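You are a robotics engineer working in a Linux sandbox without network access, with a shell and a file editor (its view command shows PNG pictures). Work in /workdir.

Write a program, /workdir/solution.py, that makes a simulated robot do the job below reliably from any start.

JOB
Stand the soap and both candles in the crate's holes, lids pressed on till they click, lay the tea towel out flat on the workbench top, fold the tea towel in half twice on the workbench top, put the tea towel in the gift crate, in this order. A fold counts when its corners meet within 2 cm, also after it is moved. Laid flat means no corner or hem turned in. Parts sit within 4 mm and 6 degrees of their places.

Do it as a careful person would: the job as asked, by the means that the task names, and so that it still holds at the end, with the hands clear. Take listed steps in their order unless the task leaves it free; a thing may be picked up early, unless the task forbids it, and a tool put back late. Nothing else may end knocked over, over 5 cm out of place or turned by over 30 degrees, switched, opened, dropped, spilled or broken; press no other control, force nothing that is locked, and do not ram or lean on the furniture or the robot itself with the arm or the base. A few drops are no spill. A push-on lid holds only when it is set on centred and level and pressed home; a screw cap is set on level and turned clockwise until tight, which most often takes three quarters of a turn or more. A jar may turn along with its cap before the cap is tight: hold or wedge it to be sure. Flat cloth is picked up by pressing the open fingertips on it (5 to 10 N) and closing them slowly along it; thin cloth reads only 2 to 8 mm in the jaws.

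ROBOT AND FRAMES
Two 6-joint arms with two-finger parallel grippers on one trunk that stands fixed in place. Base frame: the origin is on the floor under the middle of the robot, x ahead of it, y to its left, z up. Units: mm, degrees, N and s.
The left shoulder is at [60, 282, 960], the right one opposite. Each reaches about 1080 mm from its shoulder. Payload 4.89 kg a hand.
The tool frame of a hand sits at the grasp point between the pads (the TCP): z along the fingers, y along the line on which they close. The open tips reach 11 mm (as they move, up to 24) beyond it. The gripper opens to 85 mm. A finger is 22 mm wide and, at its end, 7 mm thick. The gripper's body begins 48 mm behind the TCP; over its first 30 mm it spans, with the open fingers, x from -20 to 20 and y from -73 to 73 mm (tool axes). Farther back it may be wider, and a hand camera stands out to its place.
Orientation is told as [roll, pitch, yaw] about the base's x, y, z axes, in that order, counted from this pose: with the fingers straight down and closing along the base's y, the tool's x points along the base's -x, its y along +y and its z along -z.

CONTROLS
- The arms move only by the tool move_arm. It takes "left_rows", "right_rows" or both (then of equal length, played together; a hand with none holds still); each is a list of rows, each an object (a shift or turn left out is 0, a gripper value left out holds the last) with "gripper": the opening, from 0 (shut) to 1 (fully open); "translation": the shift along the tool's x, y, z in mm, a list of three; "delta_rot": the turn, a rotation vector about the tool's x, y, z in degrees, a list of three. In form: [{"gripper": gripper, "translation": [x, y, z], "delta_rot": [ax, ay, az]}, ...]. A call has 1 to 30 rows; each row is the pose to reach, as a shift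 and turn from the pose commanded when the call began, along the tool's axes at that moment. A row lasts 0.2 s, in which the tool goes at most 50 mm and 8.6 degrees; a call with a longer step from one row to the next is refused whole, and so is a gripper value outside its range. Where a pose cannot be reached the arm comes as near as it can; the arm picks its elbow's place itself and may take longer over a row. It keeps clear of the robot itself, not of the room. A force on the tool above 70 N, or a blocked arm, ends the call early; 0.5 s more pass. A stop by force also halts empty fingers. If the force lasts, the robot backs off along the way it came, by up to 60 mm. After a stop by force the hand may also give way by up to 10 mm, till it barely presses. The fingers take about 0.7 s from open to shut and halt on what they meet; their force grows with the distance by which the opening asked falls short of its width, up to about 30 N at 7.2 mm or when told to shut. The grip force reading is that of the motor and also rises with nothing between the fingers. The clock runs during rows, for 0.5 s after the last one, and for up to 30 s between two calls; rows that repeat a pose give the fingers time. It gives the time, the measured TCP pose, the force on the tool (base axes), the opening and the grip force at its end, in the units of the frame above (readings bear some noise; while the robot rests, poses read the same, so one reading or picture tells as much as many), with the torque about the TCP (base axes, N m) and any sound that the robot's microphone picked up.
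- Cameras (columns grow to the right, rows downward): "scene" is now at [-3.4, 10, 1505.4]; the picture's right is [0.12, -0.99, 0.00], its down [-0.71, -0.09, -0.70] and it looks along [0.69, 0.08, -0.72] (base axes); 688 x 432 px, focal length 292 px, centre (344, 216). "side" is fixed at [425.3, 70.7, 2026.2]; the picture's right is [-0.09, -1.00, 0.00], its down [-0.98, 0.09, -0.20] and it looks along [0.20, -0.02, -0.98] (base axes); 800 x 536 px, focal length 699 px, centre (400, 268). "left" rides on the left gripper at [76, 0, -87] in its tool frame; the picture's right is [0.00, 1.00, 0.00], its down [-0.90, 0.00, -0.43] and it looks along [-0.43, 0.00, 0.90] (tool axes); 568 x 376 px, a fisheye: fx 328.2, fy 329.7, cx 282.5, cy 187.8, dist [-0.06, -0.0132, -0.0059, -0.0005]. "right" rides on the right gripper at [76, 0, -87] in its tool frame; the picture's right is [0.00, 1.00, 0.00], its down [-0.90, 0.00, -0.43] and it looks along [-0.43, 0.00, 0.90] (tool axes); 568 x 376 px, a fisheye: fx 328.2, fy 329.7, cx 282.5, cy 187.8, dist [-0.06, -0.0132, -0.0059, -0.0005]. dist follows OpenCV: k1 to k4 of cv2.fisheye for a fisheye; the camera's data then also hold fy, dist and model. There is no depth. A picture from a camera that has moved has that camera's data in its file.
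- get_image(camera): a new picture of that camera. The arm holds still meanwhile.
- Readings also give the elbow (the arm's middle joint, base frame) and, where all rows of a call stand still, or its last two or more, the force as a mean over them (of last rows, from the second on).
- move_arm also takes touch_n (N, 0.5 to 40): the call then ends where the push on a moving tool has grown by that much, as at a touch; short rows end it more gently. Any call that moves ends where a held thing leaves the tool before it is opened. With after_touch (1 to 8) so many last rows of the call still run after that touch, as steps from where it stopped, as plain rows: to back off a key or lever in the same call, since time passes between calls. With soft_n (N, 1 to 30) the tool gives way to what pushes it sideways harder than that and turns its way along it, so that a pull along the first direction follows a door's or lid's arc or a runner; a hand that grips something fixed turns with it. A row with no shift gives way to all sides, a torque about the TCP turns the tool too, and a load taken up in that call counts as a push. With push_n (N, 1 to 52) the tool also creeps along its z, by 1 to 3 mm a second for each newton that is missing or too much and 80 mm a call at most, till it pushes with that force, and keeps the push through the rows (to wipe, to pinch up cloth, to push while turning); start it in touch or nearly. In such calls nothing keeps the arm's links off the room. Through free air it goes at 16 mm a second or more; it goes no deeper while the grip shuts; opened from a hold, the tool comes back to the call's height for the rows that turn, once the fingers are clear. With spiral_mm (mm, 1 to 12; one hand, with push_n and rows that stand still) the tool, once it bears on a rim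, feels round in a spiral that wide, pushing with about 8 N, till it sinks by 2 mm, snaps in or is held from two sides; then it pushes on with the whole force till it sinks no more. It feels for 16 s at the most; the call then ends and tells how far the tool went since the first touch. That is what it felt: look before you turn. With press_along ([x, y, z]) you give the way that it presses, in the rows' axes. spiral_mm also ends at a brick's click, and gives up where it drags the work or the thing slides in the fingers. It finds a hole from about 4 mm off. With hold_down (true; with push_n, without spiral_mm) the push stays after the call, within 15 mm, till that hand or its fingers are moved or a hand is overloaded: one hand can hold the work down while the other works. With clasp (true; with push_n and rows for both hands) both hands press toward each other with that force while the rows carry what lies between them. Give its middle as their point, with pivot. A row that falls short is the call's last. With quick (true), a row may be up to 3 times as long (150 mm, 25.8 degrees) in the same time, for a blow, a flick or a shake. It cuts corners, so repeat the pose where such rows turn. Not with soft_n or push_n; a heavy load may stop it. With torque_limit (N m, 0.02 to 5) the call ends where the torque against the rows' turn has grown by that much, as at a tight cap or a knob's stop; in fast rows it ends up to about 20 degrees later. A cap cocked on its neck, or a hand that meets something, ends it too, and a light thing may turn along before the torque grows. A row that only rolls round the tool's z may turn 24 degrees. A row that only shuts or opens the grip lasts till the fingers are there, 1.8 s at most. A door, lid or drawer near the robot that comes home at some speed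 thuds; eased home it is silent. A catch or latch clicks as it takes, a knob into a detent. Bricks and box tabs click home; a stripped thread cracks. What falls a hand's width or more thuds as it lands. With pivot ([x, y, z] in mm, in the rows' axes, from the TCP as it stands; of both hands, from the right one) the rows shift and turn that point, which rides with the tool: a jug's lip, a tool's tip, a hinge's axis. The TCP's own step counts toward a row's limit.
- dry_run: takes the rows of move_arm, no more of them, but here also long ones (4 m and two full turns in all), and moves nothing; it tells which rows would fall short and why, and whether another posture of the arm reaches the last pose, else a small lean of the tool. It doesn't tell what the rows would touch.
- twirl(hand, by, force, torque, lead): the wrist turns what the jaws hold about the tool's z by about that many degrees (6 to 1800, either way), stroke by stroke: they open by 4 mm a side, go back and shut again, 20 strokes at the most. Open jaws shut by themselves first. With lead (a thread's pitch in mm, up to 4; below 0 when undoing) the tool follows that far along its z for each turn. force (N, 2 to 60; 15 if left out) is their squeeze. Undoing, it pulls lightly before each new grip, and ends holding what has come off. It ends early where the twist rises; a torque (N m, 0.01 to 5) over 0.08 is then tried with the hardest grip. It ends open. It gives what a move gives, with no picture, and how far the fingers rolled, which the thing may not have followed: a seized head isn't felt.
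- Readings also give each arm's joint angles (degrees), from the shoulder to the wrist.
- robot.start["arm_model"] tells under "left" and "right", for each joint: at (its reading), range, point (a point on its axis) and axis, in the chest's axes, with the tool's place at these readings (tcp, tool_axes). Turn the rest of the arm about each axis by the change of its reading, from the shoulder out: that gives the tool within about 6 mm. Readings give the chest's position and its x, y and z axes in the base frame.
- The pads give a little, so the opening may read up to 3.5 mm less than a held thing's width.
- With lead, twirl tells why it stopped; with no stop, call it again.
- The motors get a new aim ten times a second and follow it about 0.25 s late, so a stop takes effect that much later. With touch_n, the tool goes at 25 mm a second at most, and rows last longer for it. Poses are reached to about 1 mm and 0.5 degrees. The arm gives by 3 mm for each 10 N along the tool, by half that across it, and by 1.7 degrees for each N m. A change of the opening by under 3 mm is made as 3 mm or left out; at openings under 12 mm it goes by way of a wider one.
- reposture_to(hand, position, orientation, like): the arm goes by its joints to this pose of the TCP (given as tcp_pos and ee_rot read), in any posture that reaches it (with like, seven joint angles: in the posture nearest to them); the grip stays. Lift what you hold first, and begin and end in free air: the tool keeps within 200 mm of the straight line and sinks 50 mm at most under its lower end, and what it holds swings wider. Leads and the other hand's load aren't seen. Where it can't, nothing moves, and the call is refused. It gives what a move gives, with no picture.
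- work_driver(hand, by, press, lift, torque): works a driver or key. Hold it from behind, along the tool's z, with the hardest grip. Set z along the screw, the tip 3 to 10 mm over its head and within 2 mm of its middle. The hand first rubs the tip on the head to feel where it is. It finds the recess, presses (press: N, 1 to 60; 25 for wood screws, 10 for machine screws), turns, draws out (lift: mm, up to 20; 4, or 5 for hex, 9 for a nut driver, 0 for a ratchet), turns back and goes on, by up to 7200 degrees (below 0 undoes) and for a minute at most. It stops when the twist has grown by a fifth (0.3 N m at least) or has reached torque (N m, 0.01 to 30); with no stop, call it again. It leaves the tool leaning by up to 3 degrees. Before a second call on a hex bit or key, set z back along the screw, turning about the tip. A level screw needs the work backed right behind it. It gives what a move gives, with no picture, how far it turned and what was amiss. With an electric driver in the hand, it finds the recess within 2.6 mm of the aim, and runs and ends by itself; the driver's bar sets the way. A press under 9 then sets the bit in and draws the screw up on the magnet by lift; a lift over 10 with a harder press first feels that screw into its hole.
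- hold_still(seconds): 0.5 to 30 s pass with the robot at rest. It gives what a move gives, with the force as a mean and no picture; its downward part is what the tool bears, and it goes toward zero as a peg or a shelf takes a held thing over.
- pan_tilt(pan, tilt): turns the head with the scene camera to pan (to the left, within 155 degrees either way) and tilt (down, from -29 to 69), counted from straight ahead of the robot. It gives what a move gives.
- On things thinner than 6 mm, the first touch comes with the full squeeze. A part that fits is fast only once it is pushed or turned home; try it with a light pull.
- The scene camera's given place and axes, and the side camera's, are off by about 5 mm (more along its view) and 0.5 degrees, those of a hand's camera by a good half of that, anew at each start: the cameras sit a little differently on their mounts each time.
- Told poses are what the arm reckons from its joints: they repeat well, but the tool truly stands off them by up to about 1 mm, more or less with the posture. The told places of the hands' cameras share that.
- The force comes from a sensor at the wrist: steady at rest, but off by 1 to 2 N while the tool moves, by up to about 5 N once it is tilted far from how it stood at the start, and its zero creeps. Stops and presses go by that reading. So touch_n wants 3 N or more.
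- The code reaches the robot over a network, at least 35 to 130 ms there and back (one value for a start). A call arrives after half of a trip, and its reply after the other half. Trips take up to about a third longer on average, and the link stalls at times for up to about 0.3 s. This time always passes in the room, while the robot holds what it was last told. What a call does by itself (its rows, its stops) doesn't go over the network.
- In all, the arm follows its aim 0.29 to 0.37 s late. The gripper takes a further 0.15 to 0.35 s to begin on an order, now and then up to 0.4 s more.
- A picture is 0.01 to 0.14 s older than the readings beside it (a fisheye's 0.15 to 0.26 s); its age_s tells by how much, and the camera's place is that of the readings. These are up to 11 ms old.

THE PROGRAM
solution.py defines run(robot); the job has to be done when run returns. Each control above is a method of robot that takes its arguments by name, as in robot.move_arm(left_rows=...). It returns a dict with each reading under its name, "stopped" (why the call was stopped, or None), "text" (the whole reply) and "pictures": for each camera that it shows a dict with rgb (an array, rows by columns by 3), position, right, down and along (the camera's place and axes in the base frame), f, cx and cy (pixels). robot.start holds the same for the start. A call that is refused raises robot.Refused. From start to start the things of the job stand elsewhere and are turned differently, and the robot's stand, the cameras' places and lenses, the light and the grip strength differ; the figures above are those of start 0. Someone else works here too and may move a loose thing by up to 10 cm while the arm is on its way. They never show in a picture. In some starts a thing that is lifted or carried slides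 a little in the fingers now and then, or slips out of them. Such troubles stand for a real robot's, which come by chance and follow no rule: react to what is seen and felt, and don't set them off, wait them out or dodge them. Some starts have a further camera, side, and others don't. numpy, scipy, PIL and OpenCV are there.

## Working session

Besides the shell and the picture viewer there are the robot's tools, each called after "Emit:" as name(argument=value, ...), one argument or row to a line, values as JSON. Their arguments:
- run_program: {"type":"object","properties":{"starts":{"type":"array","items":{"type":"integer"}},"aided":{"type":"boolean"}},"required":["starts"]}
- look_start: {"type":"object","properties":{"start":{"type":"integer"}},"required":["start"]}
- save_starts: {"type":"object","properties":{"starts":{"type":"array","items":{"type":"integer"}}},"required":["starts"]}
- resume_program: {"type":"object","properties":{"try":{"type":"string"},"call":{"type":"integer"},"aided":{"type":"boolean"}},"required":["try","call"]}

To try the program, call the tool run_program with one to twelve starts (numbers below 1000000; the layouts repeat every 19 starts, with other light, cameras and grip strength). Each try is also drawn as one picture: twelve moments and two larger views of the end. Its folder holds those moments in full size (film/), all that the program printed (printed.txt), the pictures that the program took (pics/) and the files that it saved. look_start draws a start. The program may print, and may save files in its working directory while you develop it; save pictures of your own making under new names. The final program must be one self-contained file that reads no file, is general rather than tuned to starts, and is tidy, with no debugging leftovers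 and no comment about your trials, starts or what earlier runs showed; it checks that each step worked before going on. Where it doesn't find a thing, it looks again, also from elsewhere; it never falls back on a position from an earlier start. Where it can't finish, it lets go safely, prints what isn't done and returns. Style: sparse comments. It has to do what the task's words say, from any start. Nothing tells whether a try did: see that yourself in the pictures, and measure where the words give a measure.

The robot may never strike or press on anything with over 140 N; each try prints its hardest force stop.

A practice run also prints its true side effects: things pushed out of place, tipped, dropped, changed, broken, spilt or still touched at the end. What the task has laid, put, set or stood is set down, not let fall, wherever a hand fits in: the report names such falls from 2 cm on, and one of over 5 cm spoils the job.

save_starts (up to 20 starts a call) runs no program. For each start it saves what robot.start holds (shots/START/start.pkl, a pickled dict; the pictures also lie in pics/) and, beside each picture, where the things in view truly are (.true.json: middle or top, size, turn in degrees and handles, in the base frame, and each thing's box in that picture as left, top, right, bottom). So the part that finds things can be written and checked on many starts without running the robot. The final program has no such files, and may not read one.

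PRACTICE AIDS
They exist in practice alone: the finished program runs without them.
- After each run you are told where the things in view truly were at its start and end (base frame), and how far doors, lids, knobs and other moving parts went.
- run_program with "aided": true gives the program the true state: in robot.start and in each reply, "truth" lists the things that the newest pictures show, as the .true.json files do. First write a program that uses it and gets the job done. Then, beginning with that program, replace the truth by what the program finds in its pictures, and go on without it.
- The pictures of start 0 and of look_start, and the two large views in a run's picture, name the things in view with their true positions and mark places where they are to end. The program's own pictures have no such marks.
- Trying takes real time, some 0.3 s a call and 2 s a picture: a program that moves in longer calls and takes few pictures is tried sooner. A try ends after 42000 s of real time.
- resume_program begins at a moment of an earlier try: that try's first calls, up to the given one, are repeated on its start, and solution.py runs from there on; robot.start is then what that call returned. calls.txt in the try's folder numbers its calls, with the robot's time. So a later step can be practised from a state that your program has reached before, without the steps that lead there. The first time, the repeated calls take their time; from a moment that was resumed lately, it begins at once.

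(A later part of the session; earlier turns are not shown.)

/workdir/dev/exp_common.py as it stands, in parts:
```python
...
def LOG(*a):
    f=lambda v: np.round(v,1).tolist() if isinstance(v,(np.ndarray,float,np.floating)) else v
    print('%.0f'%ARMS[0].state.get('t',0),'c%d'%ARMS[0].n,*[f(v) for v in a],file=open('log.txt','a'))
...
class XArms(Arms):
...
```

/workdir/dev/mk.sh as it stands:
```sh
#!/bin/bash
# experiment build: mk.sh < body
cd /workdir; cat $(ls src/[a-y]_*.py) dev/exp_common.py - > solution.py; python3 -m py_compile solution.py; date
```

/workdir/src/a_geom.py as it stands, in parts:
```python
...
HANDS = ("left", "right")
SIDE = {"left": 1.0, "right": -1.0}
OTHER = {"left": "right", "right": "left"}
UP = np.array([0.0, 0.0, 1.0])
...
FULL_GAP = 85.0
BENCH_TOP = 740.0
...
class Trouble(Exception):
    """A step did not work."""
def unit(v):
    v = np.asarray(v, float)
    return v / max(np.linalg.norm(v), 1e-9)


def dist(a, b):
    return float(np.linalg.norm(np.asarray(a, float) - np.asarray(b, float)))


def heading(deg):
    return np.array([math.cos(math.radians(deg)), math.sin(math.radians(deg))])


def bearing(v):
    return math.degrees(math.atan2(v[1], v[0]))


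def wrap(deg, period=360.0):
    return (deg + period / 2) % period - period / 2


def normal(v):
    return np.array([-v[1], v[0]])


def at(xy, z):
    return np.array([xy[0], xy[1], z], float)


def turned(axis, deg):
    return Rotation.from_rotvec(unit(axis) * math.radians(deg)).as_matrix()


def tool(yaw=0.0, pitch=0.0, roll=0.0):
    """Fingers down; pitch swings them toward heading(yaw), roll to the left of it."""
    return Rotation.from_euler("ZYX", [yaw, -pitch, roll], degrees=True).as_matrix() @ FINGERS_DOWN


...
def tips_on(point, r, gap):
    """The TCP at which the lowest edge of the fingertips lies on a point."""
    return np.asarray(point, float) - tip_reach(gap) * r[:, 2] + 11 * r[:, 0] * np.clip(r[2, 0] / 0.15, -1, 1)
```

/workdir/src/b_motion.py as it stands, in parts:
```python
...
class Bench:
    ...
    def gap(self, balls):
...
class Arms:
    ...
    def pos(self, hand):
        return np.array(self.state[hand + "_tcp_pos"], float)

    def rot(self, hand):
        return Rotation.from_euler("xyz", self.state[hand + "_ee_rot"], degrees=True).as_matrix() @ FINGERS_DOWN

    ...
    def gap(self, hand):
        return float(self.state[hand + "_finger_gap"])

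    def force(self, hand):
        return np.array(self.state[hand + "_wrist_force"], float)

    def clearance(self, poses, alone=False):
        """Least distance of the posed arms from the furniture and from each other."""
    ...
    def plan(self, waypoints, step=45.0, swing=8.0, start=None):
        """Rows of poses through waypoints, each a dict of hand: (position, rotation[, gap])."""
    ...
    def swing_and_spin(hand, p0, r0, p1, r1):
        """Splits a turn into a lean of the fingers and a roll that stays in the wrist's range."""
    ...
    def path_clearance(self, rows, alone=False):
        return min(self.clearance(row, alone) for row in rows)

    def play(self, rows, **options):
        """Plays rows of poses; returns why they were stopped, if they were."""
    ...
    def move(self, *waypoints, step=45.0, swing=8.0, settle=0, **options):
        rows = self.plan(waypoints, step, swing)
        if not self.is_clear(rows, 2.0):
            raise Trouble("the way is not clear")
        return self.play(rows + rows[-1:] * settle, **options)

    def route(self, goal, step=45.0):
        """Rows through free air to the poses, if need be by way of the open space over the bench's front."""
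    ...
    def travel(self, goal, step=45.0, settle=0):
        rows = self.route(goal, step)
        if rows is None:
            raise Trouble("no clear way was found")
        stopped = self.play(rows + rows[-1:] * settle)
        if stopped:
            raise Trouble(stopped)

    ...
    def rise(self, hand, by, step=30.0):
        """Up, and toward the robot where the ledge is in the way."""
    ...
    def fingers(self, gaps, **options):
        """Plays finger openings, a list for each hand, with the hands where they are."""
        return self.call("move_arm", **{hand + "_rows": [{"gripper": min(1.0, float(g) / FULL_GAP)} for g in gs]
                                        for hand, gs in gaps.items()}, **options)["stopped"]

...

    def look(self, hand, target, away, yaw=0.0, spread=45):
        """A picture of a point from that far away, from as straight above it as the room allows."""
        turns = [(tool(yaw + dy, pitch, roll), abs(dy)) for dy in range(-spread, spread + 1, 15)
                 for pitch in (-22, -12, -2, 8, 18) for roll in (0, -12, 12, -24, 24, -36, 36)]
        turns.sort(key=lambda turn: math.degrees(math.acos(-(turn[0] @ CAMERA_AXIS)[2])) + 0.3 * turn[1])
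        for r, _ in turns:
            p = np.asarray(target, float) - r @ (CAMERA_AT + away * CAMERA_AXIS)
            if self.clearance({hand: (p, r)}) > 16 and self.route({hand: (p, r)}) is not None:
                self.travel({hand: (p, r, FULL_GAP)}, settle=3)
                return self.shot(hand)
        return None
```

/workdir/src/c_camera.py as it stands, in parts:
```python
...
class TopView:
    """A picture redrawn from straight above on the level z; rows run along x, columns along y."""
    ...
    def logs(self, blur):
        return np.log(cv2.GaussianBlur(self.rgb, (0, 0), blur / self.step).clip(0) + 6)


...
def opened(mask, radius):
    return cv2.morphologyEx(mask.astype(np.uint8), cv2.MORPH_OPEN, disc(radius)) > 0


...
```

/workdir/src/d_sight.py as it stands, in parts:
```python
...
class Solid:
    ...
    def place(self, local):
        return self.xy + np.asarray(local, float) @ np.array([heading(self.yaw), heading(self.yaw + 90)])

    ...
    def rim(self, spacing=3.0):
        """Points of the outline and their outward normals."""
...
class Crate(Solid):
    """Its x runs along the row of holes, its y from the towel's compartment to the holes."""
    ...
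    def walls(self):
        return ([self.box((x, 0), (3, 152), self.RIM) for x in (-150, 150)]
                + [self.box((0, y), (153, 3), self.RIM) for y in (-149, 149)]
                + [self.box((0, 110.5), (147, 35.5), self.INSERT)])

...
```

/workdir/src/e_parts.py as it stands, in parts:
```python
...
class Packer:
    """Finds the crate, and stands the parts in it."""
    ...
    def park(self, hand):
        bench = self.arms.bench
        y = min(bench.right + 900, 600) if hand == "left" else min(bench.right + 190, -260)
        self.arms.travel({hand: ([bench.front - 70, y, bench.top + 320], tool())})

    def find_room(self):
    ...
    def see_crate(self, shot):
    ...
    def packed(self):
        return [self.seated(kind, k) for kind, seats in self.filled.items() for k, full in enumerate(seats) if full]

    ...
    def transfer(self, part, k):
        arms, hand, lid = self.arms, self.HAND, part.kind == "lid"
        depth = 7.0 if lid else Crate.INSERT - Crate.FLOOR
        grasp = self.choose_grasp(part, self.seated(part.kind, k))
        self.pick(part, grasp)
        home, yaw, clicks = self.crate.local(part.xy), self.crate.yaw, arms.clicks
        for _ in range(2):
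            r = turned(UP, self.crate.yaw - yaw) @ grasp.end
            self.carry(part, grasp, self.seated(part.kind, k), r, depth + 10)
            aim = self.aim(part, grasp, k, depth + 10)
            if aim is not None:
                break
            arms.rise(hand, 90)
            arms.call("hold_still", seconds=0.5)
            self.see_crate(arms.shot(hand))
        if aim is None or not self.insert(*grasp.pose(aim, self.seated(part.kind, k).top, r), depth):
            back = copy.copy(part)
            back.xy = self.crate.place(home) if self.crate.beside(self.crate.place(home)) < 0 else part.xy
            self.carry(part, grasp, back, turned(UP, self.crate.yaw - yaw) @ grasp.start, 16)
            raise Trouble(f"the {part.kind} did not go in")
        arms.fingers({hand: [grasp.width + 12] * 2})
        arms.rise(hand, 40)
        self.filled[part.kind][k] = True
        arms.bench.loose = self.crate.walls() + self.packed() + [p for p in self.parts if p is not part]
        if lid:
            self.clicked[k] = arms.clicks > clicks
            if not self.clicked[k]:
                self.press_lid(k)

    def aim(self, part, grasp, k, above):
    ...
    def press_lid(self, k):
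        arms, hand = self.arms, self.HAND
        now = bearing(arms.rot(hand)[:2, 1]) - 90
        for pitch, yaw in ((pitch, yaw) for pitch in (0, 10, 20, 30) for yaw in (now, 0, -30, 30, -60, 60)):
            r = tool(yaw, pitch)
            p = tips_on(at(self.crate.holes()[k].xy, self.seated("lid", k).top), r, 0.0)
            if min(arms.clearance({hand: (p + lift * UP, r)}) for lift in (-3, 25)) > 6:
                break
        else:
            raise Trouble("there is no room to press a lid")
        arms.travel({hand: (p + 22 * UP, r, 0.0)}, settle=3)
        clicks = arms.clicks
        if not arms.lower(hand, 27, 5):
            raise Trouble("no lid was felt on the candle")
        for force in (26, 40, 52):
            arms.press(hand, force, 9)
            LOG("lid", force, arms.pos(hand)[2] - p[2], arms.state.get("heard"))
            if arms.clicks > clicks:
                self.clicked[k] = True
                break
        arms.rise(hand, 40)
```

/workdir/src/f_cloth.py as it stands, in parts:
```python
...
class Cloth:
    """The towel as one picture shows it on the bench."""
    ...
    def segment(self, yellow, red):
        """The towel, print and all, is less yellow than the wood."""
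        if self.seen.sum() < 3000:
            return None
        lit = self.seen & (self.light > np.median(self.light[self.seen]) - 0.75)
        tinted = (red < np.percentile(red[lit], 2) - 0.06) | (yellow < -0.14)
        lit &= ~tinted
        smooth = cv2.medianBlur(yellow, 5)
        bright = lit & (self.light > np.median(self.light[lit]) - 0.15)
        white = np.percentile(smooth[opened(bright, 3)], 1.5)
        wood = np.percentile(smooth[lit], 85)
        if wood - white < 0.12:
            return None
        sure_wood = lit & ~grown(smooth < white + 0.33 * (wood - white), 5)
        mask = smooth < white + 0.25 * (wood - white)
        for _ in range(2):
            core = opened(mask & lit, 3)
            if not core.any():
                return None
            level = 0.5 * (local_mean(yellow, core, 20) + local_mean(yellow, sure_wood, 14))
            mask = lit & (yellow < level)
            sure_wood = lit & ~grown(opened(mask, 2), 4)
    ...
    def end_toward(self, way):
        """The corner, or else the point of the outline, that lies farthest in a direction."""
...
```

```bash
cd /workdir && for s in 13 17 39 44 48 52 57 78; do echo "== $s: $(grep -E 'touch|press|soft|spiral|TROUBLE|lid [0-9][0-9] .*(snap|None)' runs/014_start$s/log.txt | cut -d' ' -f3- | tr '\n' ';' | cut -c1-420)"; done; grep -h aim runs/014_start*/log.txt | awk '{print $5}' | sort -n | head -8 | tr '\n' ' '; grep -h survey runs/014_start*/log.txt | cut -d' ' -f4- | sort | uniq -c; cat runs/014_start52/log.txt | cut -c1-100 | head -30
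```

```text
== 13: touch 0.3;touch -0.1;touch 0.0;touch 1.8;press 1.6;lid 26 -0.2 snap;touch 0.9;lid 26 -0.2 snap;
== 17: touch 0.1;touch 0.2;touch 15.0;press -0.1;touch 0.6;lid 26 -0.9 snap;touch 1.3;lid 26 -0.7 snap;
== 39: touch -0.4;touch 0.2;touch 0.0;touch 0.9;lid 26 -1.0 snap;touch 1.5;press 1.4;lid 26 -1.1 snap;
== 44: touch 0.2;touch 16.3;press 8.2;soft 0.1;touch 15.9;press 10.6;soft -0.1;touch 1.6;press 1.4;lid 26 -0.5 snap;touch 1.5;press 1.4;
== 48: touch 2.8;press 2.7;touch -0.3;touch 0.2;touch 0.6;lid 26 -0.2 snap;touch 1.7;press 1.5;
== 52: touch 6.2;press 5.9;soft 5.8;spiral 5.5;TROUBLE the soap did not go in;touch -0.7;touch -0.7;touch 15.1;press 15.0;spiral -0.8;touch 5.8;press 4.3;spiral 1.0;lid 26 -0.4 snap;touch 1.3;lid 26 -0.4 snap;
== 57: touch 0.4;touch 16.0;press 15.9;spiral 0.1;touch 16.1;press 15.8;spiral 0.3;touch 1.9;press 1.5;lid 26 -0.2 snap;touch 1.7;press 1.4;lid 26 -0.2 snap;
== 78: touch 0.0;touch 0.5;touch -0.2;touch 0.8;lid 26 0.0 snap;touch 1.4;lid 26 -0.1 snap;
39 44 44 49 51 51 51 52       1 [0, 0, -1] 3
      3 [0, 0, 0] 3
      4 [0, 0, 0] 4
     43 [0, 0, 0] 5
      1 [0, 0, 1] 5
31 c14 bench 418.5 -428.0 crate [644.2, 261.9] 85.8
33 c16 survey [0, 0, 0] 5
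45 c22 aim soap 68 [0.2, -0.3] -0.1
48 c23 touch 6.2
50 c24 press 5.9
52 c25 soft 5.8
69 c26 spiral 5.5
73 c27 TROUBLE the soap did not go in
80 c32 survey [0, 0, 0] 5
92 c38 aim soap 66 [-0.1, -0.3] -0.2
96 c39 touch -0.7
102 c43 survey [0, 0, 0] 5
112 c49 aim candle 90 [0.6, -1.0] 0.4
116 c50 touch -0.7
121 c54 survey [0, 0, 0] 5
132 c60 aim candle 51 [1.0, 0.8] -0.3
134 c61 touch 15.1
136 c62 press 15.0
139 c63 spiral -0.8
144 c67 survey [0, 0, 0] 5
156 c73 aim lid 51 [0.7, 0.3] -0.2
159 c74 touch 5.8
160 c75 press 4.3
177 c76 spiral 1.0
187 c81 lid 26 -0.4 snap
190 c84 survey [0, 0, 0] 5
202 c90 aim lid 39 [0.7, 0.2] -0.1
205 c91 touch 1.3
213 c96 lid 26 -0.4 snap
216 c99 survey [0, 0, 0] 5
```

```bash
cd /workdir && python3 - <<'EOF'
p='/workdir/src/e_parts.py'; s=open(p).read()
s=s.replace('''            self.clicked[k] = arms.clicks > clicks
            if not self.clicked[k]:
                self.press_lid(k)
''','''            self.clicked[k] = arms.clicks > clicks
            self.press_lid(k)
''')
s=s.replace('''            if arms.clicks > clicks:
                self.clicked[k] = True
                break
''','''            if self.clicked[k] or arms.clicks > clicks:
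                self.clicked[k] = True
                break
''')
s=s.rstrip()+'''

    def look_at_crate(self):
        for yaw, away in ((0, 330), (-60, 400), (60, 400)):
            shot = self.arms.look(self.HAND, at(self.crate.xy, Crate.INSERT), away, yaw)
            if shot is not None and self.see_crate(shot):
                self.arms.bench.loose = self.crate.walls() + self.packed()
                return shot
        raise Trouble("the crate was not seen")

    def left_limit(self):
        """How far to the left of the crate the bench is bare."""
        bench, start = self.arms.bench, self.crate.rim()[0][:, 1].max() + 10
        shot = self.arms.look(self.HAND, [bench.front + 180, min(start + 60, bench.left - 230), bench.top], 360, 0, gap=0)
        if shot is None or start > bench.left - 60:
            return start
        view = TopView(shot, (bench.front + 15, start), (bench.front + 350, bench.left - 20), bench.top + 10, 2.0)
        r, g, b = np.moveaxis(view.logs(3.0), -1, 0)
        red, yellow = (v - np.median(v[:, :15][view.seen[:, :15]]) for v in (r - g, g - b))
        taken = opened(view.seen & (abs(red - 0.75 * yellow) > 0.13), 3)
        return view.y[taken].min() if taken.any() else bench.left - 60

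    def make_room(self, width):
        """Slides the crate aside till that much of the bench is free to the right of it."""
        bench, crate = self.arms.bench, self.crate
        if crate.rim()[0][:, 1].min() > bench.right + width - 15:
            return
        limit = self.left_limit() - 18
        for share in np.linspace(0, 1, 11):
            goal = Crate(crate.xy, crate.yaw - share * wrap(crate.yaw, 90))
            reach = goal.rim()[0][:, 1].max() - goal.xy[1]
            goal.xy[1] = max(crate.xy[1], min(limit - reach, bench.right + width + reach))
            if goal.xy[1] - reach > bench.right + width - 15:
                break
        LOG("room", limit - bench.right, goal.xy - crate.xy, goal.yaw - crate.yaw)
        self.slide_crate(goal, 12)

    def slide_crate(self, goal, within):
        arms, hand = self.arms, self.HAND
        for _ in range(4):
            self.look_at_crate()
            crate, turn = self.crate, wrap(goal.yaw - self.crate.yaw)
            LOG("slide", goal.xy - crate.xy, turn)
            if dist(crate.xy, goal.xy) + 2.5 * abs(turn) < within:
                return
            stages = [crate, Crate(crate.xy + max(0.0, np.sign(crate.xy[1] - goal.xy[1])) * (goal.xy - crate.xy),
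                                   crate.yaw + turn * (goal.xy[1] > crate.xy[1])), Crate(goal.xy, crate.yaw + turn)]
            arms.bench.loose = []
            holds = []
            for spot, along in (((150, -20), 90), ((-150, -20), 90), ((0, -149), 0), ((90, -149), 0), ((-90, -149), 0),
                                ((150, -100), 90), ((-150, -100), 90)):
                for flip in (0, 180):
                    path = [{hand: (at(c.place(spot), BENCH_TOP + 38), tool(c.yaw + along + flip))} for c in stages]
                    room = arms.path_clearance(path[:1] + arms.plan(path[1:], start=path[0]))
                    lever = abs(normal(unit(goal.xy - crate.xy)) @ (crate.place(spot) - crate.xy))
                    if room > 10 and abs(arms.swing_and_spin(hand, *path[0][hand], *path[-1][hand])[1]) < 100:
                        holds.append((lever + 0.2 * abs(wrap(crate.yaw + along + flip)), len(holds), path))
            if not holds:
                raise Trouble("the crate cannot be taken hold of")
            path = min(holds)[2]
            p, r = path[0][hand]
            arms.travel({hand: (p + 60 * UP, r, 30.0)})
            if not arms.move({hand: (p + 24 * UP, r)}, path[0], step=5, touch_n=6):
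                arms.fingers({hand: [0.0] * 3})
                if 2.5 < arms.gap(hand) < 10:
                    arms.move(*path[1:], step=8, swing=2.5, settle=2)
                    LOG("slid", arms.force(hand), arms.gap(hand))
                arms.fingers({hand: [26.0] * 2})
            arms.rise(hand, 70)
        self.look_at_crate()


'''
open(p,'w').write(s)
p='/workdir/src/b_motion.py'; s=open(p).read()
s=s.replace("yaw=0.0, spread=45):","yaw=0.0, spread=45, gap=FULL_GAP):").replace("self.travel({hand: (p, r, FULL_GAP)}, settle=3)","self.travel({hand: (p, r, gap)}, settle=3 if abs(gap - self.gap(hand)) < 5 else 5)")
open(p,'w').write(s)

p='/workdir/src/f_cloth.py'; s=open(p).read()
s=s.replace('''        white = np.percentile(smooth[opened(bright, 3)], 1.5)
        wood = np.percentile(smooth[lit], 85)
        if wood - white < 0.12:
            return None
''','''        wood = np.percentile(smooth[bright], 90)
        pale = opened(bright & (smooth < wood - 0.17), 3)
        if not pale.any():
            return None
        white = np.percentile(smooth[pale], 8)
''')
open(p,'w').write(s)
EOF
cat > src/g_towel.py <<'EOF'
# ---------------------------------------------------------------- handling the towel

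PINCH = 55.0
INSET = 38.0


class Towel:
    """Lays the towel out flat, to the right of the crate."""

    def __init__(self, arms, packer):
        self.arms, self.packer, self.bench = arms, packer, arms.bench
        self.held = {}

    def left_end(self):
        return min(self.packer.crate.rim()[0][:, 1].min(), self.bench.right + 700)

    def see(self, hand, xy, away, yaw=0.0, gap=0.0):
        shot = self.arms.look(hand, at(xy, self.bench.top), away, yaw, gap=gap)
        return None if shot is None else Cloth(shot, self.bench)

    def holds(self, hand):
        return self.arms.gap(hand) > 1.0

    def pinch_pose(self, hand, xy, inward, turns=(0, -15, 15, -30, 30, -45, 45), flips=(0, 180)):
        options = sorted((abs(turn) + 0.7 * abs(pitch) + flip / 4, turn + flip, pitch)
                         for turn in turns for flip in flips for pitch in (0, 10, -10, 20, -20, 30, -30, 40, -40))
        for _, turn, pitch in options:
            r = tool(inward + turn, pitch)
            p = tips_on(at(xy, self.bench.top + 3), r, PINCH)
            if (min(self.arms.clearance({hand: (p + lift * UP, r)}) for lift in (-6, 60)) > 9
                    and self.arms.route({hand: (p + 60 * UP, r)}) is not None):
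                return p, r, turn
        return None

    def close_on(self, poses):
        """From right above: sets the open fingertips on the cloth and draws them together."""
        arms = self.arms
        arms.move({hand: (p + 6 * UP, r) for hand, (p, r) in poses.items()}, step=15)
        arms.fingers({hand: [PINCH] * 4 + list(np.linspace(PINCH, 0, 9)[1:]) for hand in poses}, push_n=7)
        LOG("pinched", {hand: arms.gap(hand) for hand in poses})
        return all(self.holds(hand) for hand in poses)

    def take(self, hand, corner, **options):
        """Pinches up a corner, after a closer look at it."""
        arms = self.arms
        for _ in range(2):
            pose = self.pinch_pose(hand, corner.tip + INSET * corner.inward, bearing(corner.inward), **options)
            if pose is None:
                LOG("no pose", corner.tip, corner.inward)
                return False
            p, r, turn = pose
            arms.travel({hand: (p + 60 * UP, r, PINCH)}, settle=3)
            near = [c for c in Cloth(arms.shot(hand), self.bench).corners
                    if dist(c.tip, corner.tip) < 25 and c.inward @ corner.inward > 0.8]
            LOG("take", hand, corner.tip, corner.true, turn, [(c.tip - corner.tip).round().tolist() for c in near])
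            if not near or dist(near[0].tip, corner.tip) < 3:
                break
            shift = at(near[0].tip - corner.tip, 0)
            if arms.clearance({hand: (p + shift - 6 * UP, r)}) > 6:
                p = p + shift
                arms.move({hand: (p + 50 * UP, r)})
                break
            corner = near[0]
        if self.close_on({hand: (p, r)}):
            self.held[hand] = turn, corner
            return True
        self.release(hand)
        return False

    def release(self, *hands):
        arms = self.arms
        arms.fingers({hand: [20.0, 40.0, 40.0] for hand in hands})
        for hand in hands:
            self.held.pop(hand, None)
            arms.rise(hand, 70, 15)

    def holding(self, hand, p, inward=None, dips=(10, 20, 30, 40, 50, 60, 0)):
        """A pose at p that points the held corner's cloth toward the other hand, leaning as the room needs."""
        inward = -90 * SIDE[hand] if inward is None else inward
        best = (-np.inf, None)
        for dip in dips:
            for lean in (0, 15, 30):
                r = turned([0, -1, 0], lean) @ turned(at(normal(heading(inward)), 0), dip) @ tool(
                    inward + self.held[hand][0])
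                room = self.arms.clearance({hand: (np.asarray(p, float), r)}, alone=True)
                if room > 18:
                    return np.asarray(p, float), r
                best = max(best, (room, r), key=lambda option: option[0])
        return np.asarray(p, float), best[1]

    def shake(self, hands, times=3):
        poses = {hand: self.arms.pose(hand) for hand in hands}
        rows = [{hand: (p + offset, r) for hand, (p, r) in poses.items()}
                for offset in np.array([[0, 0, 50], [0, 0, -40]] * times + [[0, 0, 0]] * 5)]
        self.arms.play(rows, quick=True)

    def trail(self, hand):
        """Hangs the towel from one hand and draws it sideways, so that its lowest corner comes to lie open."""
        arms, bench, side = self.arms, self.bench, SIDE[hand]
        x, y = bench.front + 165, self.left_end() - 110 if hand == "right" else bench.right + 190
        self.packer.park(OTHER[hand])
        arms.rise(hand, 60)
        p, dips = arms.pos(hand), (40, 50, 30, 60, 20)
        half = [(p[0] + x) / 2, (p[1] + y) / 2, max(p[2], bench.top + 300)]
        arms.travel({hand: (half, arms.rot(hand))} if arms.clearance({hand: (half, arms.rot(hand))}) > 10
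                    else {hand: self.holding(hand, half, dips=dips)}, step=30)
        arms.travel({hand: self.holding(hand, [x, y, bench.top + 600], dips=dips)}, step=30)
        self.shake([hand])
        TW(arms, "hang")
        arms.move(*[{hand: self.holding(hand, [x, y + side * aside, bench.top + up], dips=dips)}
                    for aside, up in ((20, 540), (130, 450), (280, 330), (420, 250))], step=25)
        TW(arms, "trail")
        if not self.holds(hand):
            raise Trouble("the towel slipped out")
        return np.array([x, y + side * 80])

    def stretch(self, height):
        """Lifts both held corners and draws them apart till the cloth is taut; gives the span."""
        arms, bench = self.arms, self.bench
        x, y = bench.front + 140, self.left_end() - 310
        span = min(dist(*(arms.pos(hand) for hand in HANDS)), 400.0)

        def poses(span, z, x=x):
            return {hand: self.holding(hand, [x, y + SIDE[hand] * span / 2, z]) for hand in HANDS}

        low = [hand for hand in HANDS if arms.pos(hand)[2] < bench.top + 70]
        arms.move({hand: (arms.pos(hand) + 50 * UP, arms.rot(hand)) for hand in low}, step=20)
        arms.move(poses(max(span - 30, 330), bench.top + height), step=25, swing=7)
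        wide = poses(570, bench.top + height)
        arms.move({hand: (arms.pos(hand), wide[hand][1]) for hand in HANDS})
        taut = arms.move(wide, step=4, touch_n=3.5)
        span = dist(*(arms.pos(hand) for hand in HANDS))
        LOG("span", span, bool(taut), [arms.force(hand).round().tolist() for hand in HANDS], [arms.gap(h) for h in HANDS])
        if not taut or not all(map(self.holds, HANDS)):
            raise Trouble("the towel slipped out")
        arms.move(poses(span - 14, bench.top + height))
        return span

    def both(self, x, y, height, span, skew=0.0):
        return {hand: self.holding(hand, [x, y + SIDE[hand] * span / 2, self.bench.top + height],
                                   -SIDE[hand] * (90 - skew)) for hand in HANDS}


EOF
cat >> dev/exp_common.py <<'EOF'
def TW(a,tag,cam='scene'):
    o=a.robot.get_image(camera=cam); a.n+=1
    cv2.imwrite('v%03d_%s.jpg'%(a.n,tag),o['pictures'][cam]['rgb'][:,:,::-1])
    t=[t for t in o.get('truth',[]) if t['name']=='tea towel']
    B=a.bench
    if t: LOG('TW',tag,(np.array(t[0]['own_corners'])-[B.front,B.right,740]).round().astype(int).tolist(),t[0]['lies_open'],t[0]['top_z']-740)
def keep(a,P,**kw):
    import pickle
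    return dict(bench=(a.bench.front,a.bench.right),crate=(*P.crate.xy,P.crate.yaw),mounts={h:m.tolist() for h,m in a.mounts.items()},**kw)
EOF
dev/mk.sh <<'EOF'
def run(robot):
    a=XArms(robot); P=Packer(a)
    P.find_room(); B=a.bench
    P.make_room(640); P.park('left')
    LOG('STATE',keep(a,P))
    T=Towel(a,P)
    c=T.see('right',[B.front+170,B.right+160],360)
    cs=[k for k in c.corners if k.true]; LOG([(k.tip-[B.front,B.right]).round().tolist() for k in cs]); TW(a,'start')
    k=min(cs,key=lambda k:k.tip[0])
    if not T.take('right',k): return
    LOG('edge on left',normal(k.inward)@k.edge>0)
    xy=T.trail('right')
    c=T.see('left',xy-[0,40],330)
    k=c.end_toward(np.array([0,1.0])); LOG([((k.tip-[B.front,B.right]).round().tolist(),k.true) for k in c.corners])
    if k.true: LOG('edge on left',normal(k.inward)@k.edge>0)
    if not T.take('left',k): return
    span=T.stretch(360); T.shake(HANDS,2); TW(a,'diag')
    y=T.left_end()-310; f=B.front; s=span-14
    a.move(T.both(f+20,y,330,s),T.both(f+30,y,260,s),T.both(f+130,y,170,s),T.both(f+280,y,90,s),step=22); TW(a,'laid')
    LOG('HELD',{h:v[0] for h,v in T.held.items()})
EOF
```

```text
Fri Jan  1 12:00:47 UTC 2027
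```

Emit:
run_program(
  starts=[0,2,4,7,8,14,17],
  aided=true,
)

```text
start 0: the program crashed; ended at 60 s after 31 calls; force stops 0; side effects: armoire drawer5 is still touched; picture: runs/015_start0/film.png
truly, at the start (base frame, mm): green potted candle middle [751.0, 101.0, 770.0], turned 78.0 degrees; green potted candle middle [788.0, 281.0, 770.0], turned 78.0 degrees; purple soap bar middle [796.0, 186.0, 770.0], turned 86.0 degrees; wooden candle lid middle [850.0, 103.0, 756.0], turned 78.0 degrees; wooden candle lid middle [879.0, 240.0, 756.0], turned 78.0 degrees; tea towel middle [767.0, -413.0, 762.0], its own corners [[737.0, -435.0, 741.0], [875.0, -393.0, 741.0], [761.0, -353.0, 772.0], [607.0, -426.0, 741.0]], 18% lying open; workbench top top [798.0, 60.0, 740.0], turned -90.0 degrees; gift crate top [815.0, 182.0, 746.0], turned 78.0 degrees; gift crate middle [781.0, 189.0, 756.0], turned 78.0 degrees; candle pyramid leaflet middle [1001.0, 280.0, 991.0], turned -90.0 degrees; yellow baby t-shirt middle [828.0, 550.0, 763.0], its own corners (two of the hem, then the upper outer ends) [[884.0, 501.0, 775.0], [732.0, 500.0, 742.0], [814.0, 646.0, 741.0], [903.0, 518.0, 767.0]], the middle of its top edge [895.0, 505.0, 742.0], 25% lying open
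truly, at the end (base frame, mm): green potted candle middle [757.0, 178.0, 770.0], turned 83.0 degrees; green potted candle middle [780.0, 360.0, 770.0], turned 83.0 degrees; purple soap bar middle [795.0, 266.0, 770.0], turned 91.0 degrees; wooden candle lid middle [856.0, 188.0, 756.0], turned 83.0 degrees; wooden candle lid middle [873.0, 327.0, 756.0], turned 83.0 degrees; tea towel middle [767.0, -413.0, 762.0], its own corners [[737.0, -435.0, 741.0], [875.0, -393.0, 741.0], [761.0, -353.0, 772.0], [607.0, -426.0, 741.0]], 18% lying open; workbench top top [798.0, 60.0, 740.0], turned -90.0 degrees; gift crate top [815.0, 263.0, 746.0], turned 83.0 degrees; paint bottle middle [622.0, -686.0, 739.0], turned -163.0 degrees; paint bottle middle [623.0, -729.0, 739.0], turned 145.0 degrees; paint bottle middle [623.0, -771.0, 739.0], turned 150.0 degrees; gift crate middle [780.0, 268.0, 756.0], turned 83.0 degrees
Traceback (most recent call last):
  File "solution.py", line 1518, in run
    if not T.take('right',k): return
           ~~~~~~^^^^^^^^^^^
  File "solution.py", line 1351, in take
    arms.travel({hand: (p + 60 * UP, r, PINCH)}, settle=3)
    ~~~~~~~~~~~^^^^^^^^^^^^^^^^^^^^^^^^^^^^^^^^^^^^^^^^^^^
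  File "solution.py", line 299, in travel
    raise Trouble(stopped)
<run_path>.Trouble: stopped in row 11 (right hand): the arm was blocked; the commanded pose is now the measured one

start 2: the program ran to its end; ended at 120 s after 58 calls; force stops 0; side effects: gift towel is still touched; picture: runs/015_start2/film.png
truly, at the start (base frame, mm): green potted candle middle [537.0, 231.0, 770.0], turned -14.0 degrees; green potted candle middle [715.0, 188.0, 770.0], turned -14.0 degrees; purple soap bar middle [620.0, 183.0, 770.0], turned -6.0 degrees; wooden candle lid middle [535.0, 132.0, 756.0], turned -14.0 degrees; wooden candle lid middle [671.0, 99.0, 756.0], turned -14.0 degrees; tea towel middle [647.0, -420.0, 765.0], its own corners [[623.0, -433.0, 741.0], [760.0, -403.0, 741.0], [636.0, -349.0, 777.0], [479.0, -421.0, 741.0]], 18% lying open; workbench top top [648.0, 10.0, 740.0], turned -90.0 degrees; gift crate top [615.0, 164.0, 746.0], turned -14.0 degrees; ribbon rack leaflet middle [851.0, -210.0, 991.0], turned -90.0 degrees; gift crate middle [623.0, 198.0, 756.0], turned -14.0 degrees; candle pyramid leaflet middle [851.0, 230.0, 991.0], turned -90.0 degrees
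truly, at the end (base frame, mm): green potted candle middle [533.0, 245.0, 770.0], turned -7.0 degrees; green potted candle middle [716.0, 221.0, 770.0], turned -7.0 degrees; purple soap bar middle [621.0, 206.0, 770.0], turned 1.0 degrees; wooden candle lid middle [543.0, 146.0, 756.0], turned -7.0 degrees; wooden candle lid middle [682.0, 128.0, 756.0], turned -7.0 degrees; tea towel middle [660.0, -258.0, 770.0], its own corners [[503.0, -369.0, 747.0], [682.0, 11.0, 807.0], [514.0, -154.0, 741.0], [689.0, -528.0, 835.0]], 47% lying open; workbench top top [648.0, 10.0, 740.0], turned -90.0 degrees; gift crate top [619.0, 186.0, 746.0], turned -7.0 degrees; gift crate middle [623.0, 221.0, 756.0], turned -7.0 degrees; ribbon rack leaflet middle [851.0, -210.0, 991.0], turned -90.0 degrees; candle pyramid leaflet middle [851.0, 230.0, 991.0], turned -90.0 degrees; thread spool middle [490.0, -813.0, 935.0], turned -174.0 degrees; paint bottle middle [473.0, -821.0, 739.0], turned 150.0 degrees; thread spool middle [492.0, -847.0, 935.0], turned -66.0 degrees; paint bottle middle [473.0, -862.0, 739.0], turned -160.0 degrees; ribbon rack board middle [710.0, 10.0, 395.0], turned -90.0 degrees

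start 4: the program crashed; ended at 52 s after 25 calls; force stops 0; side effects: gift towel is still touched; picture: runs/015_start4/film.png
truly, at the start (base frame, mm): green potted candle middle [699.0, 239.0, 770.0], turned 86.0 degrees; green potted candle middle [710.0, 422.0, 770.0], turned 86.0 degrees; purple soap bar middle [731.0, 329.0, 770.0], turned 94.0 degrees; wooden candle lid middle [797.0, 255.0, 756.0], turned 86.0 degrees; wooden candle lid middle [805.0, 394.0, 756.0], turned 86.0 degrees; tea towel middle [789.0, -335.0, 765.0], its own corners [[757.0, -355.0, 741.0], [900.0, -317.0, 741.0], [785.0, -273.0, 769.0], [633.0, -347.0, 741.0]], 18% lying open; workbench top top [748.0, 110.0, 740.0], turned -90.0 degrees; gift crate top [751.0, 328.0, 746.0], turned 86.0 degrees; gift crate middle [716.0, 330.0, 756.0], turned 86.0 degrees; candle pyramid leaflet middle [951.0, 330.0, 991.0], turned -90.0 degrees; ribbon rack leaflet middle [951.0, -110.0, 991.0], turned -90.0 degrees; yellow baby t-shirt middle [778.0, 600.0, 763.0], its own corners (two of the hem, then the upper outer ends) [[834.0, 551.0, 775.0], [682.0, 550.0, 742.0], [764.0, 696.0, 741.0], [853.0, 568.0, 767.0]], the middle of its top edge [845.0, 555.0, 742.0], 25% lying open
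truly, at the end (base frame, mm): green potted candle middle [699.0, 239.0, 770.0], turned 86.0 degrees; green potted candle middle [710.0, 422.0, 770.0], turned 86.0 degrees; purple soap bar middle [731.0, 329.0, 770.0], turned 94.0 degrees; wooden candle lid middle [797.0, 255.0, 756.0], turned 86.0 degrees; wooden candle lid middle [805.0, 394.0, 756.0], turned 86.0 degrees; tea towel middle [730.0, -197.0, 843.0], its own corners [[666.0, -116.0, 802.0], [848.0, -302.0, 754.0], [670.0, -140.0, 754.0], [652.0, -151.0, 991.0]], 23% lying open; workbench top top [748.0, 110.0, 740.0], turned -90.0 degrees; gift crate top [751.0, 328.0, 746.0], turned 86.0 degrees; ribbon rack leaflet middle [951.0, -110.0, 991.0], turned -90.0 degrees; gift crate middle [716.0, 330.0, 756.0], turned 86.0 degrees
Traceback (most recent call last):
  File "solution.py", line 1520, in run
    xy=T.trail('right')
  File "solution.py", line 1406, in trail
    arms.travel({hand: self.holding(hand, [x, y, bench.top + 600], dips=dips)}, step=30)
    ~~~~~~~~~~~^^^^^^^^^^^^^^^^^^^^^^^^^^^^^^^^^^^^^^^^^^^^^^^^^^^^^^^^^^^^^^^^^^^^^^^^^
  File "solution.py", line 296, in travel
    raise Trouble("no clear way was found")
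<run_path>.Trouble: no clear way was found

start 7: the program ran to its end; ended at 125 s after 57 calls; force stops 0; side effects: gift towel is still touched; picture: runs/015_start7/film.png
truly, at the start (base frame, mm): green potted candle middle [622.0, 48.0, 770.0], turned 88.0 degrees; green potted candle middle [628.0, 232.0, 770.0], turned 88.0 degrees; purple soap bar middle [652.0, 139.0, 770.0], turned 96.0 degrees; wooden candle lid middle [719.0, 67.0, 756.0], turned 88.0 degrees; wooden candle lid middle [725.0, 207.0, 756.0], turned 88.0 degrees; tea towel middle [622.0, -367.0, 764.0], its own corners [[595.0, -389.0, 741.0], [739.0, -345.0, 741.0], [620.0, -302.0, 776.0], [466.0, -385.0, 741.0]], 18% lying open; workbench top top [648.0, 60.0, 740.0], turned -90.0 degrees; gift crate top [672.0, 138.0, 746.0], turned 88.0 degrees; ribbon rack leaflet middle [851.0, -160.0, 991.0], turned -90.0 degrees; candle pyramid leaflet middle [851.0, 280.0, 991.0], turned -90.0 degrees; gift crate middle [637.0, 140.0, 756.0], turned 88.0 degrees
truly, at the end (base frame, mm): green potted candle middle [621.0, 179.0, 770.0], turned 88.0 degrees; green potted candle middle [629.0, 362.0, 770.0], turned 88.0 degrees; purple soap bar middle [652.0, 270.0, 770.0], turned 96.0 degrees; wooden candle lid middle [719.0, 197.0, 756.0], turned 88.0 degrees; wooden candle lid middle [725.0, 336.0, 756.0], turned 88.0 degrees; tea towel middle [661.0, -207.0, 770.0], its own corners [[494.0, -312.0, 748.0], [682.0, 66.0, 806.0], [523.0, -108.0, 744.0], [702.0, -498.0, 826.0]], 47% lying open; workbench top top [648.0, 60.0, 740.0], turned -90.0 degrees; gift crate top [672.0, 268.0, 746.0], turned 88.0 degrees; gift crate middle [637.0, 270.0, 756.0],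 turned 88.0 degrees; ribbon rack leaflet middle [851.0, -160.0, 991.0], turned -90.0 degrees; candle pyramid leaflet middle [851.0, 280.0, 991.0], turned -90.0 degrees; ribbon rack board middle [710.0, 60.0, 395.0], turned -90.0 degrees; paint bottle middle [473.0, -812.0, 739.0], turned -160.0 degrees

start 8: the program crashed; ended at 79 s after 38 calls; force stops 0; side effects: gift towel is still touched; picture: runs/015_start8/film.png
truly, at the start (base frame, mm): green potted candle middle [639.0, 136.0, 770.0], turned 31.0 degrees; green potted candle middle [797.0, 230.0, 770.0], turned 31.0 degrees; purple soap bar middle [732.0, 160.0, 770.0], turned 39.0 degrees; wooden candle lid middle [708.0, 64.0, 756.0], turned 31.0 degrees; wooden candle lid middle [828.0, 136.0, 756.0], turned 31.0 degrees; tea towel middle [735.0, -319.0, 765.0], its own corners [[729.0, -353.0, 741.0], [817.0, -234.0, 741.0], [690.0, -274.0, 768.0], [614.0, -427.0, 741.0]], 19% lying open; workbench top top [748.0, 110.0, 740.0], turned -90.0 degrees; gift crate top [742.0, 143.0, 746.0], turned 31.0 degrees; candle pyramid leaflet middle [951.0, 330.0, 991.0], turned -90.0 degrees; gift crate middle [724.0, 173.0, 756.0], turned 31.0 degrees; ribbon rack leaflet middle [951.0, -110.0, 991.0], turned -90.0 degrees
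truly, at the end (base frame, mm): green potted candle middle [633.0, 323.0, 770.0], turned 5.0 degrees; green potted candle middle [816.0, 340.0, 770.0], turned 5.0 degrees; purple soap bar middle [727.0, 305.0, 770.0], turned 13.0 degrees; wooden candle lid middle [664.0, 228.0, 756.0], turned 5.0 degrees; wooden candle lid middle [804.0, 242.0, 756.0], turned 5.0 degrees; tea towel middle [717.0, -219.0, 818.0], its own corners [[627.0, -126.0, 755.0], [811.0, -259.0, 741.0], [750.0, -166.0, 742.0], [635.0, -204.0, 1019.0]], 13% lying open; workbench top top [748.0, 110.0, 740.0], turned -90.0 degrees; gift crate top [729.0, 285.0, 746.0], turned 5.0 degrees; ribbon rack leaflet middle [951.0, -110.0, 991.0], turned -90.0 degrees; gift crate middle [726.0, 320.0, 756.0], turned 5.0 degrees
Traceback (most recent call last):
  File "solution.py", line 1520, in run
    xy=T.trail('right')
  File "solution.py", line 1406, in trail
    arms.travel({hand: self.holding(hand, [x, y, bench.top + 600], dips=dips)}, step=30)
    ~~~~~~~~~~~^^^^^^^^^^^^^^^^^^^^^^^^^^^^^^^^^^^^^^^^^^^^^^^^^^^^^^^^^^^^^^^^^^^^^^^^^
  File "solution.py", line 296, in travel
    raise Trouble("no clear way was found")
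<run_path>.Trouble: no clear way was found

start 14: the program crashed; ended at 81 s after 37 calls; force stops 0; side effects: none; picture: runs/015_start14/film.png
truly, at the start (base frame, mm): green potted candle middle [626.0, 171.0, 770.0], turned 86.0 degrees; green potted candle middle [638.0, 354.0, 770.0], turned 86.0 degrees; purple soap bar middle [659.0, 261.0, 770.0], turned 94.0 degrees; wooden candle lid middle [724.0, 186.0, 756.0], turned 86.0 degrees; wooden candle lid middle [734.0, 326.0, 756.0], turned 86.0 degrees; tea towel middle [684.0, -299.0, 765.0], its own corners [[678.0, -331.0, 741.0], [769.0, -223.0, 741.0], [653.0, -237.0, 763.0], [548.0, -383.0, 741.0]], 18% lying open; workbench top top [648.0, 160.0, 740.0], turned -90.0 degrees; gift crate top [679.0, 259.0, 746.0], turned 86.0 degrees; ribbon rack leaflet middle [851.0, -60.0, 991.0], turned -90.0 degrees; gift crate middle [644.0, 262.0, 756.0], turned 86.0 degrees; candle pyramid leaflet middle [851.0, 380.0, 991.0], turned -90.0 degrees
truly, at the end (base frame, mm): green potted candle middle [624.0, 284.0, 770.0], turned 86.0 degrees; green potted candle middle [637.0, 467.0, 770.0], turned 86.0 degrees; purple soap bar middle [658.0, 374.0, 770.0], turned 94.0 degrees; wooden candle lid middle [723.0, 299.0, 756.0], turned 86.0 degrees; wooden candle lid middle [733.0, 438.0, 756.0], turned 86.0 degrees; tea towel middle [681.0, -303.0, 762.0], its own corners [[678.0, -331.0, 741.0], [769.0, -223.0, 741.0], [652.0, -235.0, 759.0], [540.0, -396.0, 741.0]], 19% lying open; workbench top top [648.0, 160.0, 740.0], turned -90.0 degrees; gift crate top [678.0, 372.0, 746.0], turned 86.0 degrees; ribbon rack leaflet middle [851.0, -60.0, 991.0], turned -90.0 degrees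; gift crate middle [643.0, 374.0, 756.0], turned 86.0 degrees
Traceback (most recent call last):
  File "solution.py", line 1520, in run
    xy=T.trail('right')
  File "solution.py", line 1406, in trail
    arms.travel({hand: self.holding(hand, [x, y, bench.top + 600], dips=dips)}, step=30)
    ~~~~~~~~~~~^^^^^^^^^^^^^^^^^^^^^^^^^^^^^^^^^^^^^^^^^^^^^^^^^^^^^^^^^^^^^^^^^^^^^^^^^
  File "solution.py", line 296, in travel
    raise Trouble("no clear way was found")
<run_path>.Trouble: no clear way was found

start 17: the program crashed; ended at 70 s after 32 calls; force stops 0; side effects: none; picture: runs/015_start17/film.png
truly, at the start (base frame, mm): green potted candle middle [629.0, 197.0, 770.0], turned -48.0 degrees; green potted candle middle [753.0, 60.0, 770.0], turned -48.0 degrees; purple soap bar middle [671.0, 111.0, 770.0], turned -40.0 degrees; wooden candle lid middle [572.0, 116.0, 756.0], turned -48.0 degrees; wooden candle lid middle [666.0, 12.0, 756.0], turned -48.0 degrees; tea towel middle [715.0, -431.0, 765.0], its own corners [[697.0, -460.0, 741.0], [823.0, -387.0, 741.0], [679.0, -371.0, 772.0], [578.0, -487.0, 741.0]], 17% lying open; workbench top top [698.0, 60.0, 740.0], turned -90.0 degrees; gift crate top [656.0, 97.0, 746.0], turned -48.0 degrees; candle pyramid leaflet middle [901.0, 280.0, 991.0], turned -90.0 degrees; gift crate middle [682.0, 121.0, 756.0], turned -48.0 degrees; ribbon rack leaflet middle [901.0, -160.0, 991.0], turned -90.0 degrees; yellow baby t-shirt middle [728.0, 550.0, 763.0], its own corners (two of the hem, then the upper outer ends) [[784.0, 501.0, 775.0], [632.0, 500.0, 742.0], [714.0, 646.0, 741.0], [803.0, 518.0, 767.0]], the middle of its top edge [795.0, 505.0, 742.0], 25% lying open
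truly, at the end (base frame, mm): green potted candle middle [688.0, 368.0, 770.0], turned -86.0 degrees; green potted candle middle [699.0, 184.0, 770.0], turned -86.0 degrees; purple soap bar middle [667.0, 274.0, 770.0], turned -78.0 degrees; wooden candle lid middle [592.0, 340.0, 756.0], turned -86.0 degrees; wooden candle lid middle [601.0, 200.0, 756.0], turned -86.0 degrees; tea towel middle [715.0, -431.0, 765.0], its own corners [[697.0, -460.0, 741.0], [823.0, -387.0, 741.0], [679.0, -371.0, 772.0], [578.0, -487.0, 741.0]], 17% lying open; workbench top top [698.0, 60.0, 740.0], turned -90.0 degrees; gift crate top [647.0, 273.0, 746.0], turned -86.0 degrees
Traceback (most recent call last):
  File "solution.py", line 1518, in run
    if not T.take('right',k): return
           ~~~~~~^^^^^^^^^^^
  File "solution.py", line 1351, in take
    arms.travel({hand: (p + 60 * UP, r, PINCH)}, settle=3)
    ~~~~~~~~~~~^^^^^^^^^^^^^^^^^^^^^^^^^^^^^^^^^^^^^^^^^^^
  File "solution.py", line 299, in travel
    raise Trouble(stopped)
<run_path>.Trouble: stopped in row 14 (right hand): the arm was blocked (forearm on something outside); the commanded pose is now the measured one
```

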